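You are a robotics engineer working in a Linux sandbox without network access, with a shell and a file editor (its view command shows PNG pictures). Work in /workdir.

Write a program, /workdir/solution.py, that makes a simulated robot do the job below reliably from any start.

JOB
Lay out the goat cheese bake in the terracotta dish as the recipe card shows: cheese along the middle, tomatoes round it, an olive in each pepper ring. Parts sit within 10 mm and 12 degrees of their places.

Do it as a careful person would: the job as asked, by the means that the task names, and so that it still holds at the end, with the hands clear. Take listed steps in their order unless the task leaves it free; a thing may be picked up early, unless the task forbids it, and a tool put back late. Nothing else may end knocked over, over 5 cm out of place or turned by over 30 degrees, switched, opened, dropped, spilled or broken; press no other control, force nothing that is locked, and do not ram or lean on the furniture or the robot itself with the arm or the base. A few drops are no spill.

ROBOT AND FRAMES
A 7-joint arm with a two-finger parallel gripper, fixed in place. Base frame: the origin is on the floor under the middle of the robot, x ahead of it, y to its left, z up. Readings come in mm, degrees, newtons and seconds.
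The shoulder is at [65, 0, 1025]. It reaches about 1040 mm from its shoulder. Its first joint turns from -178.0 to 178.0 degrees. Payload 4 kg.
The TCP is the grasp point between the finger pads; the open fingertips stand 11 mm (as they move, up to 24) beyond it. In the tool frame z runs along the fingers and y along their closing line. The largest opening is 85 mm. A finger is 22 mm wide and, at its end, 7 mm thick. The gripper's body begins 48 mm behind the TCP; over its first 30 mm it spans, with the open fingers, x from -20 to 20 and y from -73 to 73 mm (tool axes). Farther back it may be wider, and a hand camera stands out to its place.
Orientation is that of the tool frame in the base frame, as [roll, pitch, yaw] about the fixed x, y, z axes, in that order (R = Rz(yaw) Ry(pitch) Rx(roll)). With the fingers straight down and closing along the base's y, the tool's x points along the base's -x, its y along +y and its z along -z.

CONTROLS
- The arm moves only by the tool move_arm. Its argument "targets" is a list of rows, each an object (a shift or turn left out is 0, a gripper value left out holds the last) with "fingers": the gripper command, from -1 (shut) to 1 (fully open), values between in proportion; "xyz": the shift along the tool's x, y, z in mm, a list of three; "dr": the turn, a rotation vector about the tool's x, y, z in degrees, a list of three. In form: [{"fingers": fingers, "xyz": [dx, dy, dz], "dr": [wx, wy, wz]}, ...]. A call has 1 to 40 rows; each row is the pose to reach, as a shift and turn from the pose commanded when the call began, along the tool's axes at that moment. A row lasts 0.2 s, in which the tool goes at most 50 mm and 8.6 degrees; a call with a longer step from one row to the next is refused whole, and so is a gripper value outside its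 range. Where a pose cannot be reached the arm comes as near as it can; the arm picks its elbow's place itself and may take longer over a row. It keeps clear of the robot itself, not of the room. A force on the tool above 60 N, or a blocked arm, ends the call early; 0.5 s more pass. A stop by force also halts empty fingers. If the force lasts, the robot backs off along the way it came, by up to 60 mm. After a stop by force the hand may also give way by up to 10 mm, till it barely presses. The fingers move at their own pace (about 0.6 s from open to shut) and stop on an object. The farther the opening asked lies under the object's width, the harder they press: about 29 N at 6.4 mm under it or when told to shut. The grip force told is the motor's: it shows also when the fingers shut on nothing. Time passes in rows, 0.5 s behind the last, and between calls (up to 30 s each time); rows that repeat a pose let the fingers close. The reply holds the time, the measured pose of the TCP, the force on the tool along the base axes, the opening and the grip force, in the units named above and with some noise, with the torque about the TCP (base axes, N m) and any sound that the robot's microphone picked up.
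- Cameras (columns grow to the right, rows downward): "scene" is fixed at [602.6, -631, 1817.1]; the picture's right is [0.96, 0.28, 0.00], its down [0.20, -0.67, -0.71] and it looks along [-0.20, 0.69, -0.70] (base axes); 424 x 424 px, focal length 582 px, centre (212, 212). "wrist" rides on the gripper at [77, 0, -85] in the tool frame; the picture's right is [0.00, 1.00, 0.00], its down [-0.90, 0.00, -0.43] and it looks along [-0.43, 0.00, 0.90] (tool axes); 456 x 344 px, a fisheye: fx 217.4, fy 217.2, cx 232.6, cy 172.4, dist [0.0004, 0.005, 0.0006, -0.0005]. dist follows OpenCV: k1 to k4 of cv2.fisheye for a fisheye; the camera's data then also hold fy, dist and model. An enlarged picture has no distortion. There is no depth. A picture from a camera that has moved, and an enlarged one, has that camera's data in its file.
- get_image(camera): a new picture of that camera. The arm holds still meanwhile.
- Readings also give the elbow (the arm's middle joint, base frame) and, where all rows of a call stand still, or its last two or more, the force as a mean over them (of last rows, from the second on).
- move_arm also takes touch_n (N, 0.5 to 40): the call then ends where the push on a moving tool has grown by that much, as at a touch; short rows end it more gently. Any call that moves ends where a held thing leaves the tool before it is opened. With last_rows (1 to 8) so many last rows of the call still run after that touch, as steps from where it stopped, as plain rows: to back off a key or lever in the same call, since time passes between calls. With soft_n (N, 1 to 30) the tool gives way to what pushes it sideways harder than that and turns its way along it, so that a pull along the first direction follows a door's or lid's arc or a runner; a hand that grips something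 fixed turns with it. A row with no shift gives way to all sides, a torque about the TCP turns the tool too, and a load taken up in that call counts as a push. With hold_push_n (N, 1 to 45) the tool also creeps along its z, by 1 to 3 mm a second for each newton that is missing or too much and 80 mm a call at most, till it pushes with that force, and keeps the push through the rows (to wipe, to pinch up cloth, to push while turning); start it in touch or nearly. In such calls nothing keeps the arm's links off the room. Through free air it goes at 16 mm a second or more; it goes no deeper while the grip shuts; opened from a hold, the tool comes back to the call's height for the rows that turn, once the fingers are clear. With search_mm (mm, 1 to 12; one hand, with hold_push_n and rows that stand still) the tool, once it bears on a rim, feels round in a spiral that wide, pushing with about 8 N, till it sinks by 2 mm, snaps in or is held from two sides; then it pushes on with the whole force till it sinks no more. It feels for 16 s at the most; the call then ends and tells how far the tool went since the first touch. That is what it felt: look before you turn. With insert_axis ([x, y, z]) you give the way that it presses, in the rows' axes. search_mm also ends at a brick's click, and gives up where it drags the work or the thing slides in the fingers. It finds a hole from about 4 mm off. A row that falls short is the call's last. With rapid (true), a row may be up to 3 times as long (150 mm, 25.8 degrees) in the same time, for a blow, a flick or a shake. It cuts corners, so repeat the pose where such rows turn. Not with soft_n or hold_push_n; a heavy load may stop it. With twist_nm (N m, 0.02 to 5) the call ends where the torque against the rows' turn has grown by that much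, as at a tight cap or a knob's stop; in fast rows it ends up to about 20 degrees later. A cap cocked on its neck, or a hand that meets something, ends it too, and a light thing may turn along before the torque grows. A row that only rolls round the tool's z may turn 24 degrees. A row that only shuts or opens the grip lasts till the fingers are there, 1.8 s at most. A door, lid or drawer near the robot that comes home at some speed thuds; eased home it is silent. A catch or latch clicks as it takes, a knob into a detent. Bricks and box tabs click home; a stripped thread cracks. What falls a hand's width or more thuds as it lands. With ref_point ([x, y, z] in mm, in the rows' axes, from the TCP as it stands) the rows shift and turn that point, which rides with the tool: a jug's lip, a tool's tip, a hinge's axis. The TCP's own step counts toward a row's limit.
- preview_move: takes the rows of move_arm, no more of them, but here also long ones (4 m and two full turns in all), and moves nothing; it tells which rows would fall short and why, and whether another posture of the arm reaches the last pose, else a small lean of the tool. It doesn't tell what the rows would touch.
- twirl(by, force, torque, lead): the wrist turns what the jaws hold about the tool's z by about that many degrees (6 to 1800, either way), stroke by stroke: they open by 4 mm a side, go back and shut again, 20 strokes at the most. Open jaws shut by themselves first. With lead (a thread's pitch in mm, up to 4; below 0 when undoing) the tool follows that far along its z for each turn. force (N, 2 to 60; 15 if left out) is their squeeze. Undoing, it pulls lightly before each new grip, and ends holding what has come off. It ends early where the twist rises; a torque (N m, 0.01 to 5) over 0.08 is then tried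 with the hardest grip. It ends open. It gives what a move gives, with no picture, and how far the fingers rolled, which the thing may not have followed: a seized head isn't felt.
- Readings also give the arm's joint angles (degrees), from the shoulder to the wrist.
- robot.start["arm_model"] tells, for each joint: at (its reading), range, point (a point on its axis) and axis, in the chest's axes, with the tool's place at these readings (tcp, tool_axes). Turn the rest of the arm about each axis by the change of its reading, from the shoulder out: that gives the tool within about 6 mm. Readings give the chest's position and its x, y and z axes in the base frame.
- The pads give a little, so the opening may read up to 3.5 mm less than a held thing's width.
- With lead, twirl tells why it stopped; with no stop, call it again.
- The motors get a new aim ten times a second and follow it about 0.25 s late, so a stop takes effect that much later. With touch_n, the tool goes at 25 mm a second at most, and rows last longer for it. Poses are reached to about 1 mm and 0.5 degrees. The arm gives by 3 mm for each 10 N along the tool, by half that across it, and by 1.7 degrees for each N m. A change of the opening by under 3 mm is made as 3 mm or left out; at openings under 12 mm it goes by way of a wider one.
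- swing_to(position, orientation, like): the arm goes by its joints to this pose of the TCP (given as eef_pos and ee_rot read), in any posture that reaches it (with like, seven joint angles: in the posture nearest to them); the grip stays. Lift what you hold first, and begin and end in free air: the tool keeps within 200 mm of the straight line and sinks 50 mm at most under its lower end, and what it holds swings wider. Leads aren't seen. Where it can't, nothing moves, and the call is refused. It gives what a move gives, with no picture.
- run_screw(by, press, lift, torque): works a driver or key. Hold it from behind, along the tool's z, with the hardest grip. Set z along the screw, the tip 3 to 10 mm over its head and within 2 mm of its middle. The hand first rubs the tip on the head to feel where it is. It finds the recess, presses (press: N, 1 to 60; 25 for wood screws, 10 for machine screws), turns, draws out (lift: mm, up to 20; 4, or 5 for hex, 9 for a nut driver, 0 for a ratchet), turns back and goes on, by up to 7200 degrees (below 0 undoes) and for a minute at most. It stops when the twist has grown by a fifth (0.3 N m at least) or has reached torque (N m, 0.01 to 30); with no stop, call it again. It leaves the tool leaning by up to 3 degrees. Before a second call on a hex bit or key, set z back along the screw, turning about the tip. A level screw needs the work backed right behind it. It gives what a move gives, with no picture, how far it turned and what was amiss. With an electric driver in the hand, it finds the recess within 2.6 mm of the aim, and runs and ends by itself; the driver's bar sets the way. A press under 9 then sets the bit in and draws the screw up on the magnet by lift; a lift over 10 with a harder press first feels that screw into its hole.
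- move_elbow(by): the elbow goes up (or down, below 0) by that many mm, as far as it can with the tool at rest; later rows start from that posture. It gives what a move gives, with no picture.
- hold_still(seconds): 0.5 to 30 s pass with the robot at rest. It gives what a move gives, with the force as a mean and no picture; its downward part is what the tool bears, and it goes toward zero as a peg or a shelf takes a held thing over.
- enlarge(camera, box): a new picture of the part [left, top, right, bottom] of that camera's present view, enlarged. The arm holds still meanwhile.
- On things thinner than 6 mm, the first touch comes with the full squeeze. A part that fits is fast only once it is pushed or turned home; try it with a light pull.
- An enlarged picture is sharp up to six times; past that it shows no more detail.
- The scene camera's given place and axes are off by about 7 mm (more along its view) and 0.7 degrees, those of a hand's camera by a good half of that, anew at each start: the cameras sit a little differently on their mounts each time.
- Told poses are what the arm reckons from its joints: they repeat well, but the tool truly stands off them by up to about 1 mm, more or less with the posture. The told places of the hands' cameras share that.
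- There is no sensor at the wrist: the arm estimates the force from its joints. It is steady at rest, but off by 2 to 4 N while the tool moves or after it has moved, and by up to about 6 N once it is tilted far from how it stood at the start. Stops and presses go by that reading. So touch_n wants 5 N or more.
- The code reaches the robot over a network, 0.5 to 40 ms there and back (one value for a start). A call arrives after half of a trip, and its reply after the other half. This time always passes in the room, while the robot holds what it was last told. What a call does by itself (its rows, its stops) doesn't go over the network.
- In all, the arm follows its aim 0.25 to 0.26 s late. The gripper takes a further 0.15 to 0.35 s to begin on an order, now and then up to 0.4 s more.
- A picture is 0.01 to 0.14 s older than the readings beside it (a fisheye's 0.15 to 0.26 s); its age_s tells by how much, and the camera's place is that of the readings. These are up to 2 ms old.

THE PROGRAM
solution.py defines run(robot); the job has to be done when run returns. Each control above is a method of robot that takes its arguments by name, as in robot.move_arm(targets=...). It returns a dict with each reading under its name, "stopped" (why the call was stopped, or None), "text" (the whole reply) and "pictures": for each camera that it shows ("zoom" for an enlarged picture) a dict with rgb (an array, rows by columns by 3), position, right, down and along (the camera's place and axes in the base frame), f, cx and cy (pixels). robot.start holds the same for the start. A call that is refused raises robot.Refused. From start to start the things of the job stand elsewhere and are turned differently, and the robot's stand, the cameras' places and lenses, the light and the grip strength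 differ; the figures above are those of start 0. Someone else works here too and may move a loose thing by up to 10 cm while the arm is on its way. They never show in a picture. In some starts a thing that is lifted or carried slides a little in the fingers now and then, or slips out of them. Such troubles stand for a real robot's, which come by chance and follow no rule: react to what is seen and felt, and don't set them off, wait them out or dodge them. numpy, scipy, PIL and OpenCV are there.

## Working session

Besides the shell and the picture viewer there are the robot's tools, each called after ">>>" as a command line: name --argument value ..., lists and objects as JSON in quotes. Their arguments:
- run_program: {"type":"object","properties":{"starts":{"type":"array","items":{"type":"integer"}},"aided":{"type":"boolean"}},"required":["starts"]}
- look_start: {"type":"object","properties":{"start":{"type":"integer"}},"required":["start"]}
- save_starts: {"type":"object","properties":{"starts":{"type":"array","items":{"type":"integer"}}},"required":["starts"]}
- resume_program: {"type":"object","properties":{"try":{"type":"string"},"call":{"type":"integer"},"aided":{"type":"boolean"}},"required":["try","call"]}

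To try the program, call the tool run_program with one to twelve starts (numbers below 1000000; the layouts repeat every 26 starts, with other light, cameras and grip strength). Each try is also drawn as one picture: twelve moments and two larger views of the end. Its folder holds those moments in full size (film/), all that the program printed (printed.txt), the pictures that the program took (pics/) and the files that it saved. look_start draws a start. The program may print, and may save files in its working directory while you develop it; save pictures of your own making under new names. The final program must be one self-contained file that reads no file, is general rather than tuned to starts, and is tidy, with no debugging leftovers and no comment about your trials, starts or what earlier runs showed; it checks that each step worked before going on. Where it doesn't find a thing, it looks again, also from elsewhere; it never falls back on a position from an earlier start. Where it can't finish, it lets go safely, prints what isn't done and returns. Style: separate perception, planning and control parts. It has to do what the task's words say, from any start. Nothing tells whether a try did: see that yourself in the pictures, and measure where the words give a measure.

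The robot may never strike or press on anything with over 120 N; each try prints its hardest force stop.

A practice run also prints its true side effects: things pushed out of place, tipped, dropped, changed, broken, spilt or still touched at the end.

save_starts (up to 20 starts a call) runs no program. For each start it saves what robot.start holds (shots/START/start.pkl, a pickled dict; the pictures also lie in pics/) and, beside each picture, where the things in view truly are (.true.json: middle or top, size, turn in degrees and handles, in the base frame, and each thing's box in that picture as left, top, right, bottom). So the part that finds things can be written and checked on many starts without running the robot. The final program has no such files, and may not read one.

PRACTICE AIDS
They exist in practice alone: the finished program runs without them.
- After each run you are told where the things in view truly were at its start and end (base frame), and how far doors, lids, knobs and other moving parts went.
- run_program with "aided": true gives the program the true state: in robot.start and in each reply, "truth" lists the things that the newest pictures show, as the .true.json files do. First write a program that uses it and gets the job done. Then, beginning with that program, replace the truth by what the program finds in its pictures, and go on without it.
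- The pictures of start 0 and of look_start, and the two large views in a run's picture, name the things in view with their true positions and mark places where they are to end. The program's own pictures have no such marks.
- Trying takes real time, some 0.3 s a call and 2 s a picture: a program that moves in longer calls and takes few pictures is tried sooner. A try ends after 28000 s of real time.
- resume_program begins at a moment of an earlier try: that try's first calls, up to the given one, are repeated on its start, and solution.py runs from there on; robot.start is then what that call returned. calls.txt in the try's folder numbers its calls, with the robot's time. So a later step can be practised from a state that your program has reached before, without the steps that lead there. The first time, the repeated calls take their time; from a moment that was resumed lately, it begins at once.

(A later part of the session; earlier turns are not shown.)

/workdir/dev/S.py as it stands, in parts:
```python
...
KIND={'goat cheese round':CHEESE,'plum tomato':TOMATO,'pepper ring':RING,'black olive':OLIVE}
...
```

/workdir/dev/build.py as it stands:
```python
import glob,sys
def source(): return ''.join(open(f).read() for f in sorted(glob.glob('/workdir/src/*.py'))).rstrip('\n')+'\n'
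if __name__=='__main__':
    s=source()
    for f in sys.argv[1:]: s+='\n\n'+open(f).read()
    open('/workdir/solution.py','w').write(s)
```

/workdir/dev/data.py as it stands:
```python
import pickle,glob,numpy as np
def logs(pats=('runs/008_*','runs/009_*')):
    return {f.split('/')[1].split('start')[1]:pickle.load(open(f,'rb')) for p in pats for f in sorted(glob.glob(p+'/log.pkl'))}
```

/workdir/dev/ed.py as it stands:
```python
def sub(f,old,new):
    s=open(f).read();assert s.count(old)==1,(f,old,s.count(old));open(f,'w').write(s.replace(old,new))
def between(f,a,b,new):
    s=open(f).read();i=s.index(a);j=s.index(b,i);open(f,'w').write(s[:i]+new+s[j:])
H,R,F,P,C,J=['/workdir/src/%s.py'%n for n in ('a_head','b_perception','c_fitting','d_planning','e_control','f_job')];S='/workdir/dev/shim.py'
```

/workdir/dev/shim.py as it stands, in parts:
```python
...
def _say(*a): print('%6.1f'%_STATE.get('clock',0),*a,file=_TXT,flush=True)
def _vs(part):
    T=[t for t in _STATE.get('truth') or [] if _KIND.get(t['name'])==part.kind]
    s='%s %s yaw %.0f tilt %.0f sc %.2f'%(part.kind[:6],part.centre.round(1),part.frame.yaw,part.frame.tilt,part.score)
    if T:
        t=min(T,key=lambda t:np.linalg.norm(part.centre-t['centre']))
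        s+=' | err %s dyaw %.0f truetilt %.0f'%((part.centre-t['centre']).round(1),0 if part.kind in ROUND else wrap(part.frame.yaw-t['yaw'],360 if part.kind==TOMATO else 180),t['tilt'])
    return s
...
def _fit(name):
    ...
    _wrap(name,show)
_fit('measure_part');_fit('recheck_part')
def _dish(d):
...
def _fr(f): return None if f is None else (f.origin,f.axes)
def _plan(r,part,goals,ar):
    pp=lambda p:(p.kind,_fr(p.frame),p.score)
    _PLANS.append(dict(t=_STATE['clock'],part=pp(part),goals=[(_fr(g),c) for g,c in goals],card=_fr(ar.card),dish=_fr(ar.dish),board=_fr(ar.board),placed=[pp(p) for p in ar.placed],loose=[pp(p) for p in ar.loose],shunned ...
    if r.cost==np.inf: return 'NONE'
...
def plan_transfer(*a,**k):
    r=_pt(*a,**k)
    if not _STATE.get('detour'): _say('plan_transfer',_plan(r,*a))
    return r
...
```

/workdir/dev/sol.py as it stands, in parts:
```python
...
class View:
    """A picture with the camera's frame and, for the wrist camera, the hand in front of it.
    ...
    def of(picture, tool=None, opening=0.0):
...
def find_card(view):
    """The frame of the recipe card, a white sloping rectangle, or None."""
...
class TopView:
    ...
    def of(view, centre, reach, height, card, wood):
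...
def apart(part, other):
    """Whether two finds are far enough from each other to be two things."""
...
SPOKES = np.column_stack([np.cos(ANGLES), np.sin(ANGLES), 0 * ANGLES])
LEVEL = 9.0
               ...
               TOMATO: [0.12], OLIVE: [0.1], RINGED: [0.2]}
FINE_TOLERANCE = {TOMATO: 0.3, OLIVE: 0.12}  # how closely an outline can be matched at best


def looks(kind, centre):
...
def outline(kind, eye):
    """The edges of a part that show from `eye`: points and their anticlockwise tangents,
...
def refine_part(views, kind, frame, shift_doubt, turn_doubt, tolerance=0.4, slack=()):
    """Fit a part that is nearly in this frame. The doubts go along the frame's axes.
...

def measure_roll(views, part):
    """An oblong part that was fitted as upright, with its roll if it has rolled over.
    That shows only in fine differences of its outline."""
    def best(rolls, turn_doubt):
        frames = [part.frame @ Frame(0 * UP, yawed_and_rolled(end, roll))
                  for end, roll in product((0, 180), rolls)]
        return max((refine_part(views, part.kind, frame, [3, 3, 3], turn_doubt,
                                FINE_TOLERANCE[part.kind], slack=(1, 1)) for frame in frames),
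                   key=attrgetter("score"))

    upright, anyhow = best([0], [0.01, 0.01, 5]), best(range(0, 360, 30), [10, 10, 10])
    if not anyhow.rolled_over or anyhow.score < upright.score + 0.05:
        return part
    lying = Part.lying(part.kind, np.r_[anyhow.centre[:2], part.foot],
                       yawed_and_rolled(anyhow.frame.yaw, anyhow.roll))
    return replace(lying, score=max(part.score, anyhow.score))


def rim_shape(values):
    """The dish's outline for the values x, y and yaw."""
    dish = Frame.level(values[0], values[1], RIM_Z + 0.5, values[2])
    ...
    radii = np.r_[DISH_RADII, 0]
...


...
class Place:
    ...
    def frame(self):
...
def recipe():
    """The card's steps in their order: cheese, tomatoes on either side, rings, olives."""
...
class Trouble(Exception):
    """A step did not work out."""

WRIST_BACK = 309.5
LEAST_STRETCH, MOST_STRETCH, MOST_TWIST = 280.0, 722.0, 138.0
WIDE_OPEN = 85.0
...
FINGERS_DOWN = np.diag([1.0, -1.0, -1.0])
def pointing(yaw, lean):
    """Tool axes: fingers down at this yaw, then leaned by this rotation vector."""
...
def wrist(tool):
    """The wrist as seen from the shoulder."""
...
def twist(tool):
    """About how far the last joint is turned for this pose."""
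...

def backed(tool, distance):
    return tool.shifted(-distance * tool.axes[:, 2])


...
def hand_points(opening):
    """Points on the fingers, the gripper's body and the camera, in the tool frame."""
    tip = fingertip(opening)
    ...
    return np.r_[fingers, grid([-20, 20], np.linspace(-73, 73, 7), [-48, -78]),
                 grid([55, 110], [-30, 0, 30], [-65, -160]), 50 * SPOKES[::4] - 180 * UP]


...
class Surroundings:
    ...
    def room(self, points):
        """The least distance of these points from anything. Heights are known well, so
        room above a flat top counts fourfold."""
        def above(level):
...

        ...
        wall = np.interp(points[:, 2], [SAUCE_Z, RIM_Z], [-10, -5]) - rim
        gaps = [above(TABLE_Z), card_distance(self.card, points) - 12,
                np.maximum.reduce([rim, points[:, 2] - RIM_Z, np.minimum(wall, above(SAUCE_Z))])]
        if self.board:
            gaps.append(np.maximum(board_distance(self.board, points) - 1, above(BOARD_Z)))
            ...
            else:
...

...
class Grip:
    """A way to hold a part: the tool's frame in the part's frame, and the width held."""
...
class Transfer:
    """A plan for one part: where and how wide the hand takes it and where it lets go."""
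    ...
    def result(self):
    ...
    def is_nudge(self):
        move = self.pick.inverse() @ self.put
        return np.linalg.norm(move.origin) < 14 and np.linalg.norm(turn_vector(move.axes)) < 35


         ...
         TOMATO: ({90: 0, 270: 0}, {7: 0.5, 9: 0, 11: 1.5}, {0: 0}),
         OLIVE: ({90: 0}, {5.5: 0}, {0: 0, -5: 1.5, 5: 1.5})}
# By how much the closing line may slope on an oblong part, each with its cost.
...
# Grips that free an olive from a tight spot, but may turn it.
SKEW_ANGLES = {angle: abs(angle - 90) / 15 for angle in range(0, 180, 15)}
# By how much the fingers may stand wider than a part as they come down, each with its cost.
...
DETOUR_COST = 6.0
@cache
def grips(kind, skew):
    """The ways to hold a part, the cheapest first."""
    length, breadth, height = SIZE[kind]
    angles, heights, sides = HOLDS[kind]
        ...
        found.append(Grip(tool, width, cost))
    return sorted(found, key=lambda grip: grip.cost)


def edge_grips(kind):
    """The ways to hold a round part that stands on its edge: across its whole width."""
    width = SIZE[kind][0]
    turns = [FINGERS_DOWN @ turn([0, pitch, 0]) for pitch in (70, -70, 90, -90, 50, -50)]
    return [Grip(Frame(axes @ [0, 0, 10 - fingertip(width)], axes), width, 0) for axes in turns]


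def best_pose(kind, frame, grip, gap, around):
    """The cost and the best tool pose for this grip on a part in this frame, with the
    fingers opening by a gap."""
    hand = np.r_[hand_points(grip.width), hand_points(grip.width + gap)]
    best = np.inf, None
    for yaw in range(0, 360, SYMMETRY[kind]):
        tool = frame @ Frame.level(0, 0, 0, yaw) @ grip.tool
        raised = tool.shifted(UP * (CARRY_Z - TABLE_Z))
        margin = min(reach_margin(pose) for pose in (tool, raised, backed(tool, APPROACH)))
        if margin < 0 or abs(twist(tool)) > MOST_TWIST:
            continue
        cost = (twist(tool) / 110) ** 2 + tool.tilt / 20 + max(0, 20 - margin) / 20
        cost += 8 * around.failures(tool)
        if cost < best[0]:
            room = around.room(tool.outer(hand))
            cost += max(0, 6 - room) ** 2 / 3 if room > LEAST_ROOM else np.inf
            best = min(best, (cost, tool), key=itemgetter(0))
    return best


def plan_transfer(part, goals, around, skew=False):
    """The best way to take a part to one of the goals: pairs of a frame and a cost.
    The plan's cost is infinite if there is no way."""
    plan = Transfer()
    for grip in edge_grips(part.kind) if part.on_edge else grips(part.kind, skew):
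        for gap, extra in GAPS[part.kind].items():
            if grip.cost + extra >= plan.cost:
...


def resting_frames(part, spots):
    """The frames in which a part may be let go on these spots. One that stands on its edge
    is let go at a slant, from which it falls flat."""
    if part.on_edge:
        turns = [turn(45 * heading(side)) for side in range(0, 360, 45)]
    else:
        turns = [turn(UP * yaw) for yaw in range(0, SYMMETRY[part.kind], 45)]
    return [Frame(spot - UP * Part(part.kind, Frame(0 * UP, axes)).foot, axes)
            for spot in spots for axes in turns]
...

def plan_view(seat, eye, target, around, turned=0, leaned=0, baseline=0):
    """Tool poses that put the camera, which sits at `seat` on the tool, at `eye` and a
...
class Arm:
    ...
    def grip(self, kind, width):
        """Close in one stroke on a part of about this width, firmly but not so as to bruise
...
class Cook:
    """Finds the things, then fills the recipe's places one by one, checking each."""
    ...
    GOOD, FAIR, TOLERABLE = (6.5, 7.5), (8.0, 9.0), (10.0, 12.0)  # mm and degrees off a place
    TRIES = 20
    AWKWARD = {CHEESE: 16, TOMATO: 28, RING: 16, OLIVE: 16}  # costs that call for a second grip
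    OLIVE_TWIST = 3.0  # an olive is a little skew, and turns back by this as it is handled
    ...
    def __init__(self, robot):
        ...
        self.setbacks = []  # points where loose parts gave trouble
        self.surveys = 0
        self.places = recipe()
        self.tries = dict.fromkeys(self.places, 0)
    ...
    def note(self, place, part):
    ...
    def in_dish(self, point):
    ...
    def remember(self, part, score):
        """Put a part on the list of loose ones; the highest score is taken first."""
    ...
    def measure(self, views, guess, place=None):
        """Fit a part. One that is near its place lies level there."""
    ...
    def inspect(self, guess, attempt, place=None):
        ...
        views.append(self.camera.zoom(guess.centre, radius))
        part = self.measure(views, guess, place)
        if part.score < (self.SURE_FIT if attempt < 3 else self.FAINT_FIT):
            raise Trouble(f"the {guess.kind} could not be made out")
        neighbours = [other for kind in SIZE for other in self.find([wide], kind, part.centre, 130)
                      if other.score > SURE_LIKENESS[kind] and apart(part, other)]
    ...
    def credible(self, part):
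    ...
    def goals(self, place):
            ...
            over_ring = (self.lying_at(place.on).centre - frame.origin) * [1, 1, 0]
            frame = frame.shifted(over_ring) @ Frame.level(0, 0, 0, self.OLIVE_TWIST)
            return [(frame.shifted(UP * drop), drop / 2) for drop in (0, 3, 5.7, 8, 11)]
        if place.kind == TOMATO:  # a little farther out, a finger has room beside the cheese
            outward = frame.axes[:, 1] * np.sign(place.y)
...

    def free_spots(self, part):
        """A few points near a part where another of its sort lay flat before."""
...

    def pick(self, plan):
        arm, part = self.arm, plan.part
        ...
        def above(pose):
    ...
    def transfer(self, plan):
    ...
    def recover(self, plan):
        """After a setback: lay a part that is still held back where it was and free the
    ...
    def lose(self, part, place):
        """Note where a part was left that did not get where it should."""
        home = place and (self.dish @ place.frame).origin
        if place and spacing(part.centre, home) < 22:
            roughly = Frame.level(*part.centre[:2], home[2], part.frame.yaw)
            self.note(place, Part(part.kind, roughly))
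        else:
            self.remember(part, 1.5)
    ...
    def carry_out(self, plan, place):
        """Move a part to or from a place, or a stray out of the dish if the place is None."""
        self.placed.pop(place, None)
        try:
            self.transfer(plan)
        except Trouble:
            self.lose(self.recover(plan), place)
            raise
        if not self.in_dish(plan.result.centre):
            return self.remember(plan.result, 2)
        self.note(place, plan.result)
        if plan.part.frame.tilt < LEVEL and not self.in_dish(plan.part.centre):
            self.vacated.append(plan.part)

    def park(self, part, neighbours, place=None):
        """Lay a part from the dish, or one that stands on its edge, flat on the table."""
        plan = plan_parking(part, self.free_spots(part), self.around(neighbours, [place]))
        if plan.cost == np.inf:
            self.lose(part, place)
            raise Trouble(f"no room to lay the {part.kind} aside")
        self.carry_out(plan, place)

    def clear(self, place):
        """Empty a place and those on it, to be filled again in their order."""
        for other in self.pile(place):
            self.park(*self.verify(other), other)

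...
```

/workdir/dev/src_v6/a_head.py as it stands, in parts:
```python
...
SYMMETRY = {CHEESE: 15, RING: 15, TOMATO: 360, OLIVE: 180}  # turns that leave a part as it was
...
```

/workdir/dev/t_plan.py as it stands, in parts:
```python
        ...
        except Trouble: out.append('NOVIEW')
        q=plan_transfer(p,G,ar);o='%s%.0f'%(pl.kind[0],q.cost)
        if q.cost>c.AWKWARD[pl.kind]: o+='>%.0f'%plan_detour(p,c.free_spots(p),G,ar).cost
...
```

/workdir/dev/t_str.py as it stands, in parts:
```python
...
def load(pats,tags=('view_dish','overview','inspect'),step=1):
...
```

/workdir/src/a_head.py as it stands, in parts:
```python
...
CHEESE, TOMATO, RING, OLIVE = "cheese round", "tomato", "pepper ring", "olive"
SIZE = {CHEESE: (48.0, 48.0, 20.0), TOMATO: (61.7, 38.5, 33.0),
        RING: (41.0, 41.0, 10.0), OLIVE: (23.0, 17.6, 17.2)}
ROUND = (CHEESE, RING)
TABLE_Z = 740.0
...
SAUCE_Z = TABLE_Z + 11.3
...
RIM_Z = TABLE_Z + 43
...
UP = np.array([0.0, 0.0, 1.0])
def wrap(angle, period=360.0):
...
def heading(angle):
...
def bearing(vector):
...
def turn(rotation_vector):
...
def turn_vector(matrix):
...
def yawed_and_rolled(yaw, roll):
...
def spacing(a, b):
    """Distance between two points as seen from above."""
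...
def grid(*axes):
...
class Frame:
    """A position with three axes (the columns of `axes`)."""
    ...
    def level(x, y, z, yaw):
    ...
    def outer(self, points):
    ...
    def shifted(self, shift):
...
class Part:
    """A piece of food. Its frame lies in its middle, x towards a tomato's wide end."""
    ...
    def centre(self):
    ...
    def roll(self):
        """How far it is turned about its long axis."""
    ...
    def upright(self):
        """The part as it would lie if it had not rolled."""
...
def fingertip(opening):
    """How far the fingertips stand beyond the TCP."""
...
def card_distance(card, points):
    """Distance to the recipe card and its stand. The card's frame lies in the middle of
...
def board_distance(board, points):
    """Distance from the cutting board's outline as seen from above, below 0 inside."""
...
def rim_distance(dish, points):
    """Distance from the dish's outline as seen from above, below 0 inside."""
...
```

View /workdir/view/a.png

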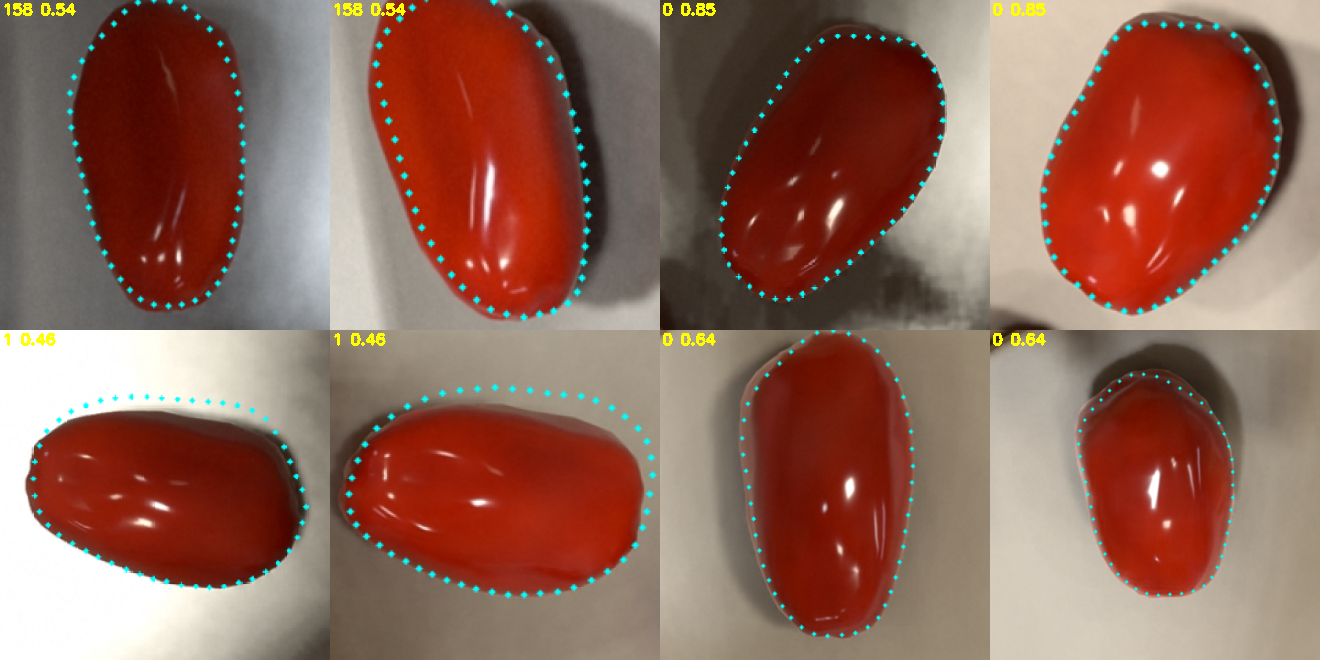

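```bash
cd /workdir/dev; cat > e_roll2.py <<'E'
from ed import *
between(F,"def measure_roll(","def rim_shape",'''def measure_roll(views, part):
    """An oblong part that was fitted as upright, with its roll if it has rolled over.
    That shows only in fine differences of its outline."""
    def fits(rolls, turn_doubt):
        return [refine_part(views, part.kind, part.frame @ Frame(0 * UP, yawed_and_rolled(*angles)),
                            [3, 3, 3], turn_doubt, FINE_TOLERANCE[part.kind], slack=(1, 1))
                for angles in product((0, 180), rolls)]

    to_beat = max(fit.score for fit in fits([0], [0.01, 0.01, 5])) + ROLL_MARGIN[part.kind]
    rolled = [fit for fit in fits(range(60, 301, 30), [10, 10, 10]) if fit.score > to_beat]
    if not rolled:
        return part
    best = max(rolled, key=attrgetter("score"))
    lying = Part.lying(part.kind, np.r_[best.centre[:2], part.foot],
                       yawed_and_rolled(best.frame.yaw, best.roll))
    return replace(lying, score=max(part.score, best.score))


''')
sub(F,'''FINE_TOLERANCE = {TOMATO: 0.3, OLIVE: 0.12}  # how closely an outline can be matched at best
''','''FINE_TOLERANCE = {TOMATO: 0.3, OLIVE: 0.12}  # how closely an outline can be matched at best
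ROLL_MARGIN = {TOMATO: 0.0, OLIVE: 0.07}  # by how much a rolled fit must beat an upright one
''')
sub(P,'''WRIST_BACK = 309.5
''','''UPPER_ARM, FOREARM, WRIST_BACK = 420.8, 314.3, 309.5
''')
sub(P,'''def backed(tool, distance):''','''def wrist_bend(tool):
    """How far the hand hangs down from the line of the forearm, with the elbow up.
    Below 0 the wrist would flip over."""
    stretch = np.linalg.norm(wrist(tool))
    cosine = (FOREARM ** 2 + stretch ** 2 - UPPER_ARM ** 2) / (2 * FOREARM * stretch)
    forearm = np.arccos(np.clip(cosine, -1, 1)) - np.arcsin(wrist(tool)[2] / stretch)
    hand = np.arctan2(-tool.axes[2, 2], tool.axes[:, 2] @ heading(bearing(wrist(tool))))
    return np.degrees(hand - forearm)


def backed(tool, distance):''')
sub(P,'''    """Points on the fingers, the gripper's body and the camera, in the tool frame."""''','''    """Points on the fingers, the gripper's body, the camera and the wrist, in the tool frame."""''')
sub(P,'''                 grid([55, 110], [-30, 0, 30], [-65, -160]), 50 * SPOKES[::4] - 180 * UP]''','''                 grid([55, 110], [-30, 0, 30], [-65, -160]),
                 50 * SPOKES[::4] - 180 * UP, 55 * SPOKES[::4] - WRIST_BACK * UP]''')
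sub(P,'''        room above a flat top counts fourfold."""''','''        room above a flat top counts fourfold; so does reaching into the hard dish."""''')
sub(P,'''        gaps = [above(TABLE_Z), card_distance(self.card, points) - 12,
                np.maximum.reduce([rim, points[:, 2] - RIM_Z, np.minimum(wall, above(SAUCE_Z))])]
''','''        dish = np.maximum.reduce([rim, points[:, 2] - RIM_Z, np.minimum(wall, above(SAUCE_Z))])
        gaps = [above(TABLE_Z), card_distance(self.card, points) - 12, dish, 4 * dish.clip(None, 1.5)]
'''.replace("dish, 4 * dish.clip(None, 1.5)]","np.minimum(dish, 4 * dish)]"))
sub(P,'''        return np.linalg.norm(move.origin) < 14 and np.linalg.norm(turn_vector(move.axes)) < 35
''','''        return (np.linalg.norm(move.origin) < 14 and np.linalg.norm(turn_vector(move.axes)) < 35
                and not self.part.rolled_over)
''')
sub(P,"OLIVE: ({90: 0}, {5.5: 0}","OLIVE: ({90: 0, 270: 0}, {5.5: 0}")
sub(P,"SKEW_ANGLES = {angle: abs(angle - 90) / 15 for angle in range(0, 180, 15)}","SKEW_ANGLES = {angle: abs(angle % 180 - 90) / 15 for angle in range(0, 360, 15)}")
between(P,"@cache\ndef grips(","    length, breadth",'''@cache
def cross_grips(kind, skew=False):
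    """The ways to hold a part across its middle, the cheapest first."""
''')
between(P,"def edge_grips(","def best_pose",'''def edge_grips(kind):
    """The ways to hold a round part that stands on its edge: across its whole width."""
    width = SIZE[kind][0]
    turns = [FINGERS_DOWN @ turn([0, pitch, 0]) for pitch in (70, -70, 90, -90, 50, -50)]
    return [Grip(Frame(axes @ [0, 0, 10 - fingertip(width)], axes), width, 0) for axes in turns]


def end_grips(kind):
    """The ways to hold an oblong part by its ends, so that leaning the hand rolls it."""
    length, beyond_middle = SIZE[kind][0], 6 if kind == TOMATO else 1
    tools = [Frame(0 * UP, pointing(yaw, 0 * UP) @ turn([0, pitch, 0]))
             for yaw, pitch in grid([90, 270], range(-56, 57, 8))]
    return [Grip(backed(tool, fingertip(length) - beyond_middle), length, 3 + tool.tilt / 30)
            for tool in tools]


def parking_grips(part):
    """All ways to get hold of a part, also those too inexact to lay it in its place."""
    if part.on_edge:
        return edge_grips(part.kind)
    grips = cross_grips(part.kind, skew=True) + (end_grips(TOMATO) if part.kind == TOMATO else [])
    return as_rolled(part, grips)


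def as_rolled(part, grips):
    """Grips meant for an upright part, fitted to one that may have rolled over."""
    back = Frame(0 * UP, turn([-part.roll if part.rolled_over else 0, 0, 0]))
    return [replace(grip, tool=back @ grip.tool) for grip in grips]


''')
sub(P,'''    """The ways to hold a part across its middle, the cheapest first."""''','''    """The ways to hold a part across its middle."""''')
sub(P,"    return sorted(found, key=lambda grip: grip.cost)\n","    return found\n")
sub(P,'''    for yaw in range(0, 360, SYMMETRY[kind]):
''','''    for yaw in range(0, 360, 15) if kind in ROUND else [0]:
''')
sub(P,"        if margin < 0 or abs(twist(tool)) > MOST_TWIST:\n            continue\n","        if margin < 0 or abs(twist(tool)) > MOST_TWIST or wrist_bend(tool) < LEAST_BEND:\n            continue\n")
sub(P,"LEAST_STRETCH, MOST_STRETCH, MOST_TWIST = 280.0, 722.0, 138.0","LEAST_STRETCH, MOST_STRETCH, MOST_TWIST, LEAST_BEND = 280.0, 722.0, 138.0, 6.0")
sub(P,'''def plan_transfer(part, goals, around, skew=False):''','''def plan_transfer(part, grips, goals, around):''')
sub(P,"    for grip in edge_grips(part.kind) if part.on_edge else grips(part.kind, skew):\n",'    for grip in sorted(grips, key=attrgetter("cost")):\n')
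between(P,"def resting_frames(","def plan_view(",'''def plan_placing(part, goals, around):
    """The best way to take a part straight to its place."""
    return plan_transfer(part, cross_grips(part.kind), goals, around)


def resting_frames(part, spots, roll=0.0):
    """The frames in which a part may be let go on these spots, an oblong one with this roll.
    One that stands on its edge is let go at a slant, from which it falls flat."""
    if part.on_edge:
        turns = [turn(45 * heading(side)) for side in range(0, 360, 45)]
    elif part.kind in ROUND:
        turns = [np.eye(3)]
    else:
        turns = [yawed_and_rolled(yaw, roll) for yaw in range(0, 360, 45)]
    return [Part.lying(part.kind, spot, axes).frame for spot in spots for axes in turns]


def plan_righting(part, spots, around):
    """The best way to lay a part that has rolled over on one of these free spots, rolled
    back as far as the hand can lean."""
    rests = sorted({max(0, abs(part.roll) - back) for back in (88, 76, 64, 48)})
    stops = [(stop, rest / 4) for rest in rests
             for stop in resting_frames(part, spots, np.copysign(rest, part.roll))]
    return plan_transfer(part, as_rolled(part, end_grips(part.kind)), stops, around)


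def plan_parking(part, spots, around):
    """The best way to lay a part on one of these free spots, if possible the right way up."""
    plan = plan_righting(part, spots, around) if part.rolled_over else Transfer()
    if plan.cost < np.inf:
        return plan
    stops = [(stop, 0) for stop in resting_frames(part, spots, part.roll * part.rolled_over)]
    return plan_transfer(part, parking_grips(part), stops, around)


def plan_detour(part, spots, goals, around):
    """The best way to lay a part on one of these free spots, so turned that it can be
    taken anew from there to a goal. The plan's cost covers both legs."""
    stops = [(stop, DETOUR_COST + plan_placing(Part(part.kind, stop), goals, around).cost)
             for stop in resting_frames(part, spots)]
    return plan_transfer(part, parking_grips(part), sorted(stops, key=itemgetter(1)), around)


''')
sub(J,"    TRIES = 20\n","    TRIES, ROLLING_TRIES = 24, 12\n")
sub(J,"        self.surveys = 0\n","        self.restless = {OLIVE}  # kinds that may have rolled over; tomatoes only after a mishap\n        self.surveys = 0\n")
sub(J,'''        part = self.measure(views, guess, place)
        if part.score <''','''        part = self.measure(views, guess, place)
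        if part.kind in self.restless and place is None:
            part = measure_roll(views, part)
        if part.score <''')
sub(J,'''            frame = frame.shifted(over_ring) @ Frame.level(0, 0, 0, self.OLIVE_TWIST)
            return [(frame.shifted(UP * drop), drop / 2) for drop in (0, 3, 5.7, 8, 11)]
''','''            return [(frame.shifted(over_ring) @ Frame.level(0, 0, drop, yaw + self.OLIVE_TWIST),
                     drop / 2) for drop in (0, 3, 5.7, 8, 11) for yaw in (0, 180)]
''')
between(J,"    def free_spots(","    def pick(",'''    def loose_beside(self, part):
        return [other for parts in self.loose.values() for other in parts if apart(part, other)]

    def free_spots(self, part):
        """A few points near a part where another lay flat before. The tray is for tomatoes."""
        spots = [other.underside for other in self.vacated
                 if part.kind == TOMATO or other.kind != TOMATO]
        spots = [spot for spot in spots if rim_distance(self.dish, spot) > 40
                 and all(spacing(spot, other.centre) > 60 for other in self.loose_beside(part))
                 and (self.board is None or abs(board_distance(self.board, spot)) > 25)]
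        if (part.kind == TOMATO or part.on_edge) and not self.in_dish(part.centre):
            spots.append(part.underside)
        return sorted(spots, key=lambda spot: spacing(spot, part.centre))[:4]

''')
sub(J,'''        home = place and (self.dish @ place.frame).origin
        if place and spacing(part.centre, home) < 22:
''','''        home = place and (self.dish @ place.frame).origin
        if part.kind == TOMATO:
            self.restless.add(TOMATO)
        if place and part.kind != TOMATO and spacing(part.centre, home) < 22:
''')
between(J,"        self.placed.pop(place, None)\n        try:","    def clear(",'''        self.placed.pop(place, None)
        if plan.part.frame.tilt < LEVEL and not self.in_dish(plan.part.centre):
            self.vacated.append(plan.part)
        try:
            self.transfer(plan)
        except Trouble:
            self.lose(self.recover(plan), place)
            raise
        if self.in_dish(plan.result.centre):
            self.note(place, plan.result)
        else:
            self.remember(plan.result, 2)

    def park(self, part, neighbours, place=None):
        """Lay a part from the dish, or one that has fallen over, flat on the table."""
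        loose = neighbours + [other for other in self.loose_beside(part) if self.credible(other)
                              and all(apart(other, neighbour) for neighbour in neighbours)]
        plan = plan_parking(part, self.free_spots(part), self.around(loose, [place]))
        if plan.cost == np.inf:
            self.lose(part, place)
            raise Trouble(f"no room to lay the {part.kind} aside")
        self.carry_out(plan, place)

''')
sub(J,'''        if part.on_edge:
            return self.park(part, neighbours, place)
        goals, around = self.goals(place), self.around(neighbours, [place])
        plan = plan_transfer(part, goals, around)
''','''        if part.rolled_over and self.tries[place] > self.ROLLING_TRIES:
            part = part.upright()
        if part.on_edge or part.rolled_over:
            return self.park(part, neighbours, place)
        goals, around = self.goals(place), self.around(neighbours, [place])
        plan = plan_placing(part, goals, around)
''')
# shim
sub(S,"def _plan(r,part,goals,ar):","def _plan(r,part,goals,ar):\n    if part.rolled_over and r.cost<np.inf: _say('roll %.0f -> %.0f'%(part.roll,r.result.roll),'bend %.0f %.0f'%(wrist_bend(r.pick),wrist_bend(r.put)))")
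sub(S,"_say('plan_transfer',_plan(r,*a))","_say('plan_transfer',_plan(r,a[0],*a[2:]))")
sub(S,"_fit('measure_part');","_fit('measure_roll');_fit('measure_part');")
sub(S,"s='%s %s yaw %.0f tilt %.0f sc %.2f'%(part.kind[:6],part.centre.round(1),part.frame.yaw,part.frame.tilt,part.score)","s='%s %s yaw %.0f tilt %.0f sc %.2f'%(part.kind[:6],part.centre.round(1),part.frame.yaw,part.roll if part.rolled_over else part.frame.tilt,part.score)")
sub('/workdir/dev/t_plan.py',"q=plan_transfer(p,G,ar)","q=plan_placing(p,G,ar)")
E
python3 e_roll2.py; cd ..; awk 'length>100{print FILENAME": "FNR}' src/*.py; export OMP_NUM_THREADS=1 OPENBLAS_NUM_THREADS=1; timeout 400 python3 dev/t_plan.py > /tmp/plan_new.txt; diff <(sed 's/ [0-9]*s$//' /tmp/plan_old.txt) <(sed 's/ [0-9]*s$//' /tmp/plan_new.txt) | grep '^[<>]' | sort -k2,2n -s | cut -c1-110
```

```text
< 0 c0 c2 c0 t20(0.0 -2.1) t20(0.0 -2.1) t3(1.5 3.2) t20(0.0 -2.1) t20(1.5 -1.3) t2(1.5 3.2) p0 p1 p0 o4 o4 o4
> 0 c0 c2 c0 t21(3.0 -1.9) t21(3.0 -1.9) t3(1.5 3.2) t21(3.0 -1.9) t21(0.0 -1.9) t2(1.5 3.2) p0 p1 p0 o4 o4 o4
< 1 c0 c0 c0 t19(0.0 -2.1) t20(0.0 -2.1) t4(1.5 3.3) t19(0.0 -2.1) t22(1.5 -1.2) t5(1.5 3.3) p0 p0 p7 o4 o4 o3
> 1 c0 c0 c0 t20(3.0 -1.9) t20(3.0 -1.9) t4(1.5 3.3) t20(3.0 -1.9) t23(0.0 -2.0) t5(1.5 3.3) p0 p0 p7 o4 o4 o3
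< 2 c0 c0 c0 t22 t21 t6 t21 t23 t4 p0 p0 p6 o4 o5 o4
> 2 c0 c0 c0 t22 t21 t6 t21 t24 t4 p0 p0 p6 o4 o5 o4
< 3 c0 c0 c2 t21 t20 t3 t21 t20 t2 p0 p0 p0 o4 o4 o4
> 3 c0 c0 c2 t21 t21 t3 t22 t22 t2 p0 p0 p0 o4 o4 o4
< 4 c0 c0 c0 t20 t20 t2 t21 t20 t2 p0 p0 p0 o4 o5 o4
> 4 c0 c0 c0 t21 t21 t2 t21 t21 t2 p0 p0 p0 o4 o5 o4
< 5 c0 c0 c0 t20 t20 t2 t21 t20 t2 p2 p0 p0 o4 o4 o4
> 5 c0 c0 c0 t21 t21 t2 t21 t23 t2 p2 p0 p0 o4 o4 o4
< 6 c0 c4 c0 t19 t19 t2 t19 t20 t4 p5 p0 p0 o3 o3 o4
> 6 c0 c4 c0 t20 t20 t2 t20 t21 t4 p5 p0 p0 o3 o3 o4
< 7 c0 c0 c0 t20 t20 t2 t20 t20 t2 p0 p0 p0 o3 o3 o4
> 7 c0 c0 c0 t20 t20 t2 t20 t21 t2 p0 p0 p0 o3 o3 o4
< 8 c0 c0 c0 t20 t21 t3 t21 t20 t3 p0 p0 p0 o4 o4 o4
> 8 c0 c0 c0 t21 t21 t3 t22 t22 t3 p0 p0 p0 o4 o4 o4
< 9 c0 c3 c1 t20 t19 t2 t19 t20 t2 p0 p1 p0 o3 o4 o4
> 9 c0 c3 c1 t20 t20 t2 t20 t20 t2 p0 p1 p0 o3 o4 o4
< 10 c0 c3 c0 t21 t21 t3 t21 t21 t3 p0 p0 p0 o4 o4 o4
> 10 c0 c3 c0 t21 t21 t3 t22 t22 t3 p0 p0 p0 o4 o4 o4
< 11 c0 c4 c0 t20 t20 t2 t21 t20 t3 p0 p0 p0 o4 o4 o4
> 11 c0 c4 c0 t21 t21 t2 t21 t21 t3 p0 p0 p0 o4 o4 o4
< 13 c0 c1 c0 t21 t21 t3 t21 t21 t3 p0 p0 p0 o4 o4 o4
> 13 c0 c1 c0 t21 t21 t3 t22 t22 t3 p0 p0 p0 o4 o4 o4
< 14 c2 c0 c0 t20 t20 t2 t21 t20 t2 p1 p0 p0 o4 o4 o4
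> 14 c2 c0 c0 t21 t21 t2 t22 t21 t2 p1 p0 p0 o4 o4 o4
< 15 c0 c0 c0 t20 t20 t2 t21 t20 t2 p0 p0 p0 o4 o4 o7
> 15 c0 c0 c0 t21 t21 t2 t21 t21 t2 p0 p0 p0 o4 o4 o7
< 16 c0 c0 c0 t20 t20 t2 t21 t20 t3 p0 p0 p0 o6 o4 o4
> 16 c0 c0 c0 t21 t21 t2 t22 t21 t3 p0 p0 p0 o6 o4 o4
< 17 c0 c0 c0 t20 t20 t3 t21 t20 t3 p0 p0 p0 o4 o4 o4
> 17 c0 c0 c0 t21 t21 t3 t22 t22 t3 p0 p0 p0 o4 o4 o4
< 18 c0 c0 c0 t20 t20 t2 t21 t20 t2 p0 p0 p0 o12 o4 o16
> 18 c0 c0 c0 t21 t21 t2 t22 t21 t2 p0 p0 p0 o12 o4 o16
< 19 c0 c0 c4 t19 t20 t2 t19 t19 t2 p3 p0 p0 o4 o4 o6
> 19 c0 c0 c4 t20 t20 t2 t20 t21 t2 p3 p0 p0 o4 o4 o6
< 20 c0 c0 c0 t22 t21 t4 t21 t21 t5 p0 p0 p0 o4 o11 o4
> 20 c0 c0 c0 t22 t21 t4 t22 t22 t5 p0 p0 p0 o4 o11 o4
< 21 c2 c0 c0 t20 t20 t2 t19 t20 t3 p0 p0 p0 o3 o4 o3
> 21 c2 c0 c0 t20 t20 t2 t20 t21 t3 p0 p0 p0 o3 o4 o3
< 22 c0 c0 c0 t20 t20 t2 t21 t20 t2 p0 p1 p0 o4 o4 o4
> 22 c0 c0 c0 t21 t21 t2 t21 t21 t2 p0 p1 p0 o4 o4 o4
< 23 c0 c0 c0 t20 t19 t2 t19 t20 t2 p0 p2 p0 o6 o4 o3
> 23 c0 c0 c0 t20 t20 t2 t20 t21 t2 p0 p2 p0 o6 o4 o3
< 24 c0 c4 c0 t20 t19 t2 t19 t20 t2 p1 p0 p0 o4 o3 o3
> 24 c0 c4 c0 t20 t20 t2 t20 t21 t2 p1 p0 p0 o4 o3 o3
< 25 c0 c0 c2 t19 t19 t2 t19 t19 t2 p0 p0 p0 o3 o6 o3
> 25 c0 c0 c2 t20 t20 t2 t20 t20 t2 p0 p0 p0 o3 o6 o3
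```

```bash
cd /workdir/dev; python3 - <<'E'
from ed import *
sub(P,'''        room above a flat top counts fourfold; so does reaching into the hard dish."""''','''        room above a flat top counts fourfold. The hand may not straddle the dish's wall."""''')
between(P,"        dish = np.maximum.reduce([rim","        if self.board:",'''        beside_wall = np.minimum(wall, above(SAUCE_Z)) if np.median(rim) < -4 else rim
        gaps = [above(TABLE_Z), card_distance(self.card, points) - 12,
                np.maximum(beside_wall, points[:, 2] - RIM_Z)]
''')
E
cd ..; export OMP_NUM_THREADS=1 OPENBLAS_NUM_THREADS=1; timeout 400 python3 dev/t_plan.py > /tmp/plan_new.txt; diff <(sed 's/ [0-9]*s$//' /tmp/plan_old.txt) <(sed 's/ [0-9]*s$//' /tmp/plan_new.txt) | grep '^[<>]' | sort -k2,2n -s | cut -c1-110; cat > dev/t_right.py <<'E'
from S import *
import json
rng=np.random.default_rng(0)
for s in range(26):
    st=pickle.load(open('shots/%d/start.pkl'%s,'rb'));T=json.load(open('shots/%d/pics/000_scene.true.json'%s))
    T=T if isinstance(T,list) else [v for v in T.values() if isinstance(v,list) and v and isinstance(v[0],dict)][0]
    card=find_card(View.of(st['pictures']['scene']));t=T[0];w=card.yaw-55;dish=Frame.level(*t['centre'][:2],740,w+wrap(t['yaw']-w,180))
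    P=[Part(KIND[t['name']],Frame.level(*t['centre'],t['yaw']),1.) for t in T if t['name'] in KIND];out=[]
    for kind,inside in ((OLIVE,0),(OLIVE,0),(TOMATO,0),(TOMATO,1),(TOMATO,2)):
        c=Cook.__new__(Cook);c.card=card;c.dish=dish;c.board=None;c.shunned=[];c.setbacks=[]
        done=[pl for pl in recipe()[:12 if kind==OLIVE else 4]];Q=list(P);c.vacated=[];c.placed={}
        for pl in done:
            p=next(p for p in Q if p.kind==pl.kind);Q.remove(p);c.placed[pl]=Part(pl.kind,pl.frame)
            if abs(p.foot-744)<9 and (p.kind==TOMATO or min(abs(p.foot-740),abs(p.foot-752))<1): c.vacated.append(p)
        K=[p for p in Q if p.kind==kind];p=K[rng.integers(len(K))];Q.remove(p);c.loose={k:[q for q in Q if q.kind==k] for k in SIZE}
        roll=rng.choice([158,-155,-110,120,64]);u=p.underside;yaw=p.frame.yaw
        if inside: c.vacated.append(p);u=dish.outer([[0,-60,11.3],[40,-77,11.3]][inside-1]);yaw=dish.yaw+[rng.uniform(-25,25),10][inside-1]
        p=Part.lying(kind,u,yawed_and_rolled(yaw,roll));t0=time.time()
        q=plan_parking(p,c.free_spots(p),c.around(c.loose_beside(p)))
        out.append('%s %4d>'%(kind[0],roll)+('NONE' if q.cost==np.inf else '%4d c%2d t%2d/%2d'%(q.result.roll,q.cost,q.pick.tilt,q.put.tilt))+' %2ds'%(time.time()-t0))
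    print(s,*out,sep=' | ',flush=True)
E
timeout 500 python3 dev/t_right.py
```

```text
0 | o  120>  31 c18 t 7/80  0s | o -155> -67 c26 t 8/80  0s | t  158>  70 c28 t48/40  0s | t  158>  70 c27 t16/72  0s | t   64>   0 c 8 t 0/64  0s
1 | o  120>  31 c17 t 7/80  0s | o -110> -21 c15 t 8/80  0s | t   64>   0 c 8 t 8/56  0s | t   64>   0 c 8 t 0/64  0s | t   64>   0 c 7 t 0/64  0s
2 | o  120>  72 c23 t 8/39  0s | o  158> 109 c33 t 8/40  0s | t   64>   0 c 9 t23/39  0s | t -110> -21 c13 t 8/80  0s | t -110> -21 c13 t 8/80  0s
3 | o  158>  70 c26 t 8/80  0s | o  120>  31 c17 t 7/80  0s | t  120>  31 c20 t23/64  0s | t  120>  72 c23 t 7/39  0s | t   64>  15 c10 t 8/40  0s
4 | o  120>  31 c18 t31/56  0s | o  120>  31 c16 t 7/80  0s | t  120>  31 c17 t 7/80  0s | t -155> -67 c25 t 8/80  0s | t  120>  72 c24 t 7/39  0s
5 | o -155> -67 c25 t24/64  0s | o -110> -21 c14 t23/64  0s | t   64>   0 c 8 t23/39  0s | t   64>  15 c 9 t 8/40  0s | t -110> -21 c14 t23/64  0s
6 | o -110> -21 c13 t 8/80  0s | o -155> -67 c25 t 8/80  0s | t -155>-107 c37 t24/72  0s | t   64>   0 c 7 t 0/64  0s | t  120>  31 c18 t 7/80  0s
7 | o   64>   0 c 7 t 0/64  0s | o  120>  31 c17 t 8/80  0s | t -155> -79 c29 t 0/76  0s | t   64>   0 c 7 t24/39  0s | t -155> -67 c26 t32/56  0s
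8 | o -110> -21 c14 t 8/80  0s | o  120>  72 c23 t 7/39  0s | t -155> -91 c32 t 8/72  0s | t  158> 109 c33 t 8/40  0s | t  158> 109 c33 t 8/40  0s
9 | o -110> -61 c23 t 8/40  0s | o -155>-106 c33 t16/32  0s | t  120>  31 c17 t31/56  0s | t  158>  70 c26 t 8/80  0s | t -155> -67 c26 t32/56  0s
10 | o  120>  43 c19 t31/44  0s | o   64>   0 c 7 t23/39  0s | t -110> -21 c15 t 8/80  0s | t   64>  15 c 9 t 8/40  0s | t -110> -21 c13 t 8/80  0s
11 | o   64>   0 c 7 t 0/64  0s | o   64>   0 c 7 t 0/64  0s | t -110> -21 c14 t15/72  0s | t  120>  72 c24 t 8/39  0s | t -110> -21 c13 t15/72  0s
12 | o -110> -22 c14 t 8/80  0s | o  120>  43 c20 t 0/76  0s | t  120>  31 c19 t 8/80  0s | t   64>   0 c 7 t23/39  0s | t  120>  31 c17 t 7/80  0s
13 | o   64>   0 c 7 t23/39  0s | o  158>  70 c26 t16/72  0s | t   64>   0 c 9 t23/39  0s | t   64>  15 c 9 t 8/40  0s | t  158> 109 c33 t 8/40  0s
14 | o   64>   0 c 7 t 0/64  0s | o   64>   0 c 7 t 0/64  0s | t -110> -21 c14 t 8/80  0s | t -155> -67 c25 t 8/80  0s | t   64>  15 c10 t 8/40  0s
15 | o -110> -61 c21 t 8/40  0s | o -110> -61 c21 t 8/40  0s | t   64>   0 c 8 t 0/64  0s | t  158>  94 c30 t16/47  0s | t  120>  72 c24 t 7/39  0s
16 | o  120>  31 c16 t 7/80  0s | o  158> 158 c 2 t 8/ 8  0s | t  120>  31 c19 t15/72  0s | t -110> -21 c14 t 8/80  0s | t  158> 109 c33 t 8/40  0s
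17 | o  158>  70 c26 t 8/80  0s | o -155> -67 c26 t 8/80  0s | t -110> -21 c16 t 8/80  0s | t   64>  15 c 9 t 8/40  0s | t -155> -67 c25 t32/56  0s
18 | o   64>   0 c 7 t23/39  0s | o -155> -91 c31 t15/80  0s | t  158>  70 c28 t 8/80  0s | t -155> -67 c25 t 8/80  0s | t -110> -21 c13 t 8/80  0s
19 | o -110> -21 c14 t16/72  0s | o -155> -66 c25 t16/72  0s | t -110> -21 c15 t24/64  0s | t   64>   0 c 7 t 8/56  0s | t   64>   0 c 7 t 0/64  0s
20 | o -110> -21 c14 t 8/80  0s | o -110> -21 c14 t 8/80  0s | t   64>   0 c 9 t 0/64  0s | t  158>  94 c30 t24/39  0s | t   64>  15 c10 t 8/40  0s
21 | o   64>   0 c 6 t 0/64  0s | o -110> -21 c14 t 8/80  0s | t   64>   0 c 7 t24/39  0s | t  158>  70 c27 t 8/80  0s | t  158>  70 c27 t 8/80  0s
22 | o -155> -67 c26 t 8/80  0s | o  120>  31 c17 t 7/80  0s | t   64>   0 c 8 t 0/64  0s | t  158> 109 c34 t 0/48  0s | t  158> 109 c34 t 0/48  0s
23 | o -110> -21 c14 t15/72  0s | o -110> -21 c14 t15/72  0s | t   64>   0 c 8 t23/39  0s | t  120>  31 c16 t 8/80  0s | t -155> -67 c26 t 8/80  0s
24 | o   64>   0 c 7 t 0/64  0s | o -110> -45 c18 t 0/64  0s | t -155> -91 c33 t16/80  0s | t   64>   0 c 7 t 0/64  0s | t  158>  70 c26 t 8/80  0s
25 | o   64>   0 c 7 t23/39  0s | o  120>  31 c17 t 7/80  0s | t   64>   0 c 8 t 0/64  0s | t   64>   0 c 7 t 0/64  0s | t   64>   0 c 7 t 8/56  0s
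```

```bash
cd /workdir/dev; python3 - <<'E'
from ed import *
sub(P,"LEAST_STRETCH, MOST_STRETCH, MOST_TWIST, LEAST_BEND = 280.0, 722.0, 138.0, 6.0","LEAST_STRETCH, MOST_STRETCH = 280.0, 722.0\nMOST_TWIST, MOST_TILT, LEAST_BEND = 138.0, 58.0, 6.0")
sub(P,'''        if margin < 0 or abs(twist(tool)) > MOST_TWIST or wrist_bend(tool) < LEAST_BEND:
            continue
''','''        if margin < 0 or not comfortable(tool):
            continue
''')
sub(P,'''def backed(tool, distance):''','''def comfortable(tool):
    return (abs(twist(tool)) < MOST_TWIST and wrist_bend(tool) > LEAST_BEND
            and tool.axes[2, 2] < -np.cos(np.radians(MOST_TILT)))


def backed(tool, distance):''')
E
cd ..; export OMP_NUM_THREADS=1 OPENBLAS_NUM_THREADS=1; timeout 500 python3 dev/t_right.py | sed 's/  0s//g'
```

```text
0 | o  120>  31 c18 t31/56 | o -155> -67 c26 t31/56 | t  158>  70 c28 t48/40 | t  158>  82 c29 t24/51 | t   64>   0 c 8 t 8/56
1 | o  120>  31 c17 t47/40 | o -110> -21 c15 t31/56 | t   64>   0 c 8 t 8/56 | t   64>   0 c 8 t 8/56 | t   64>   0 c 7 t 8/56
2 | o  120>  72 c23 t 8/39 | o  158> 109 c33 t 8/40 | t   64>   0 c 9 t23/39 | t -110> -21 c14 t31/56 | t -110> -21 c14 t31/56
3 | o  158>  70 c27 t32/56 | o  120>  31 c18 t31/56 | t  120>  43 c22 t23/51 | t  120>  72 c23 t 7/39 | t   64>  15 c10 t 8/40
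4 | o  120>  31 c18 t31/56 | o  120>  31 c18 t47/40 | t  120>  31 c17 t48/40 | t -155> -67 c26 t32/56 | t  120>  72 c24 t 7/39
5 | o -155> -67 c26 t32/56 | o -110> -21 c14 t31/56 | t   64>   0 c 8 t23/39 | t   64>  15 c 9 t 8/40 | t -110> -21 c14 t39/48
6 | o -110> -33 c16 t24/52 | o -155> -67 c25 t32/56 | t -155>-155 c 4 t12/12 | t   64>   0 c 7 t23/39 | t  120>  55 c21 t 7/55
7 | o   64>   0 c 7 t24/39 | o  120>  31 c17 t31/56 | t -155>-106 c34 t 0/48 | t   64>   0 c 7 t24/39 | t -155> -67 c26 t32/56
8 | o -110> -21 c14 t31/56 | o  120>  72 c23 t 7/39 | t -155>-106 c35 t 8/56 | t  158> 109 c33 t 8/40 | t  158> 109 c33 t 8/40
9 | o -110> -61 c23 t 8/40 | o -155>-106 c33 t16/32 | t  120>  31 c17 t31/56 | t  158>  82 c29 t24/51 | t -155> -67 c26 t32/56
10 | o  120>  43 c19 t31/44 | o   64>   0 c 7 t23/39 | t -110> -45 c20 t 8/56 | t   64>  15 c 9 t 8/40 | t -110> -33 c16 t23/52
11 | o   64>   0 c 7 t 8/56 | o   64>   0 c 7 t 8/56 | t -110> -21 c14 t31/56 | t  120>  72 c24 t 8/39 | t -110> -21 c14 t31/56
12 | o -110> -34 c17 t23/51 | o  120>  71 c26 t 0/48 | t  120>  31 c19 t31/56 | t   64>   0 c 7 t23/39 | t  120>  55 c21 t 7/55
13 | o   64>   0 c 7 t23/39 | o  158>  70 c27 t32/56 | t   64>   0 c 9 t23/39 | t   64>  15 c 9 t 8/40 | t  158> 109 c33 t 8/40
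14 | o   64>   0 c 7 t 8/56 | o   64>   0 c 7 t 8/56 | t -110> -45 c18 t 8/56 | t -155> -79 c27 t24/51 | t   64>  15 c10 t 8/40
15 | o -110> -61 c21 t 8/40 | o -110> -61 c21 t 8/40 | t   64>   0 c 8 t23/39 | t  158>  94 c30 t16/47 | t  120>  72 c24 t 7/39
16 | o  120>  31 c17 t31/56 | o  158> 158 c 2 t 8/ 8 | t  120>  31 c20 t48/40 | t -110> -33 c16 t24/52 | t  158> 109 c33 t 8/40
17 | o  158>  70 c26 t31/56 | o -155> -67 c26 t48/40 | t -110> -45 c19 t 8/56 | t   64>  15 c 9 t 8/40 | t -155> -67 c25 t32/56
18 | o   64>   0 c 7 t23/39 | o -155>-155 c 4 t 8/ 8 | t  158>  70 c30 t32/56 | t -155> -67 c25 t32/56 | t -110> -21 c14 t31/56
19 | o -110> -21 c14 t32/56 | o -155> -67 c25 t32/56 | t -110> -21 c16 t32/56 | t   64>   0 c 7 t 8/56 | t   64>   0 c 7 t 8/56
20 | o -110> -21 c15 t31/56 | o -110> -21 c15 t31/56 | t   64>   0 c 9 t23/39 | t  158>  94 c30 t24/39 | t   64>  15 c10 t 8/40
21 | o   64>   0 c 7 t 8/56 | o -110> -21 c15 t31/56 | t   64>   0 c 7 t24/39 | t  158>  82 c29 t32/44 | t  158>  94 c31 t 8/55
22 | o -155> -67 c26 t32/56 | o  120>  55 c22 t 7/55 | t   64>   0 c 8 t23/39 | t  158> 109 c34 t 0/48 | t  158> 109 c34 t 0/48
23 | o -110> -21 c14 t31/56 | o -110> -21 c14 t31/56 | t   64>   0 c 8 t23/39 | t  120>  43 c19 t23/51 | t -155> -67 c26 t32/56
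24 | o   64>   0 c 7 t 8/56 | o -110> -61 c21 t 0/48 | t -155>-155 c 3 t12/12 | t   64>   0 c 7 t23/39 | t  158>  94 c31 t 8/55
25 | o   64>   0 c 7 t23/39 | o  120>  31 c18 t31/56 | t   64>   0 c 8 t23/39 | t   64>   0 c 7 t 8/56 | t   64>   0 c 7 t 8/56
```

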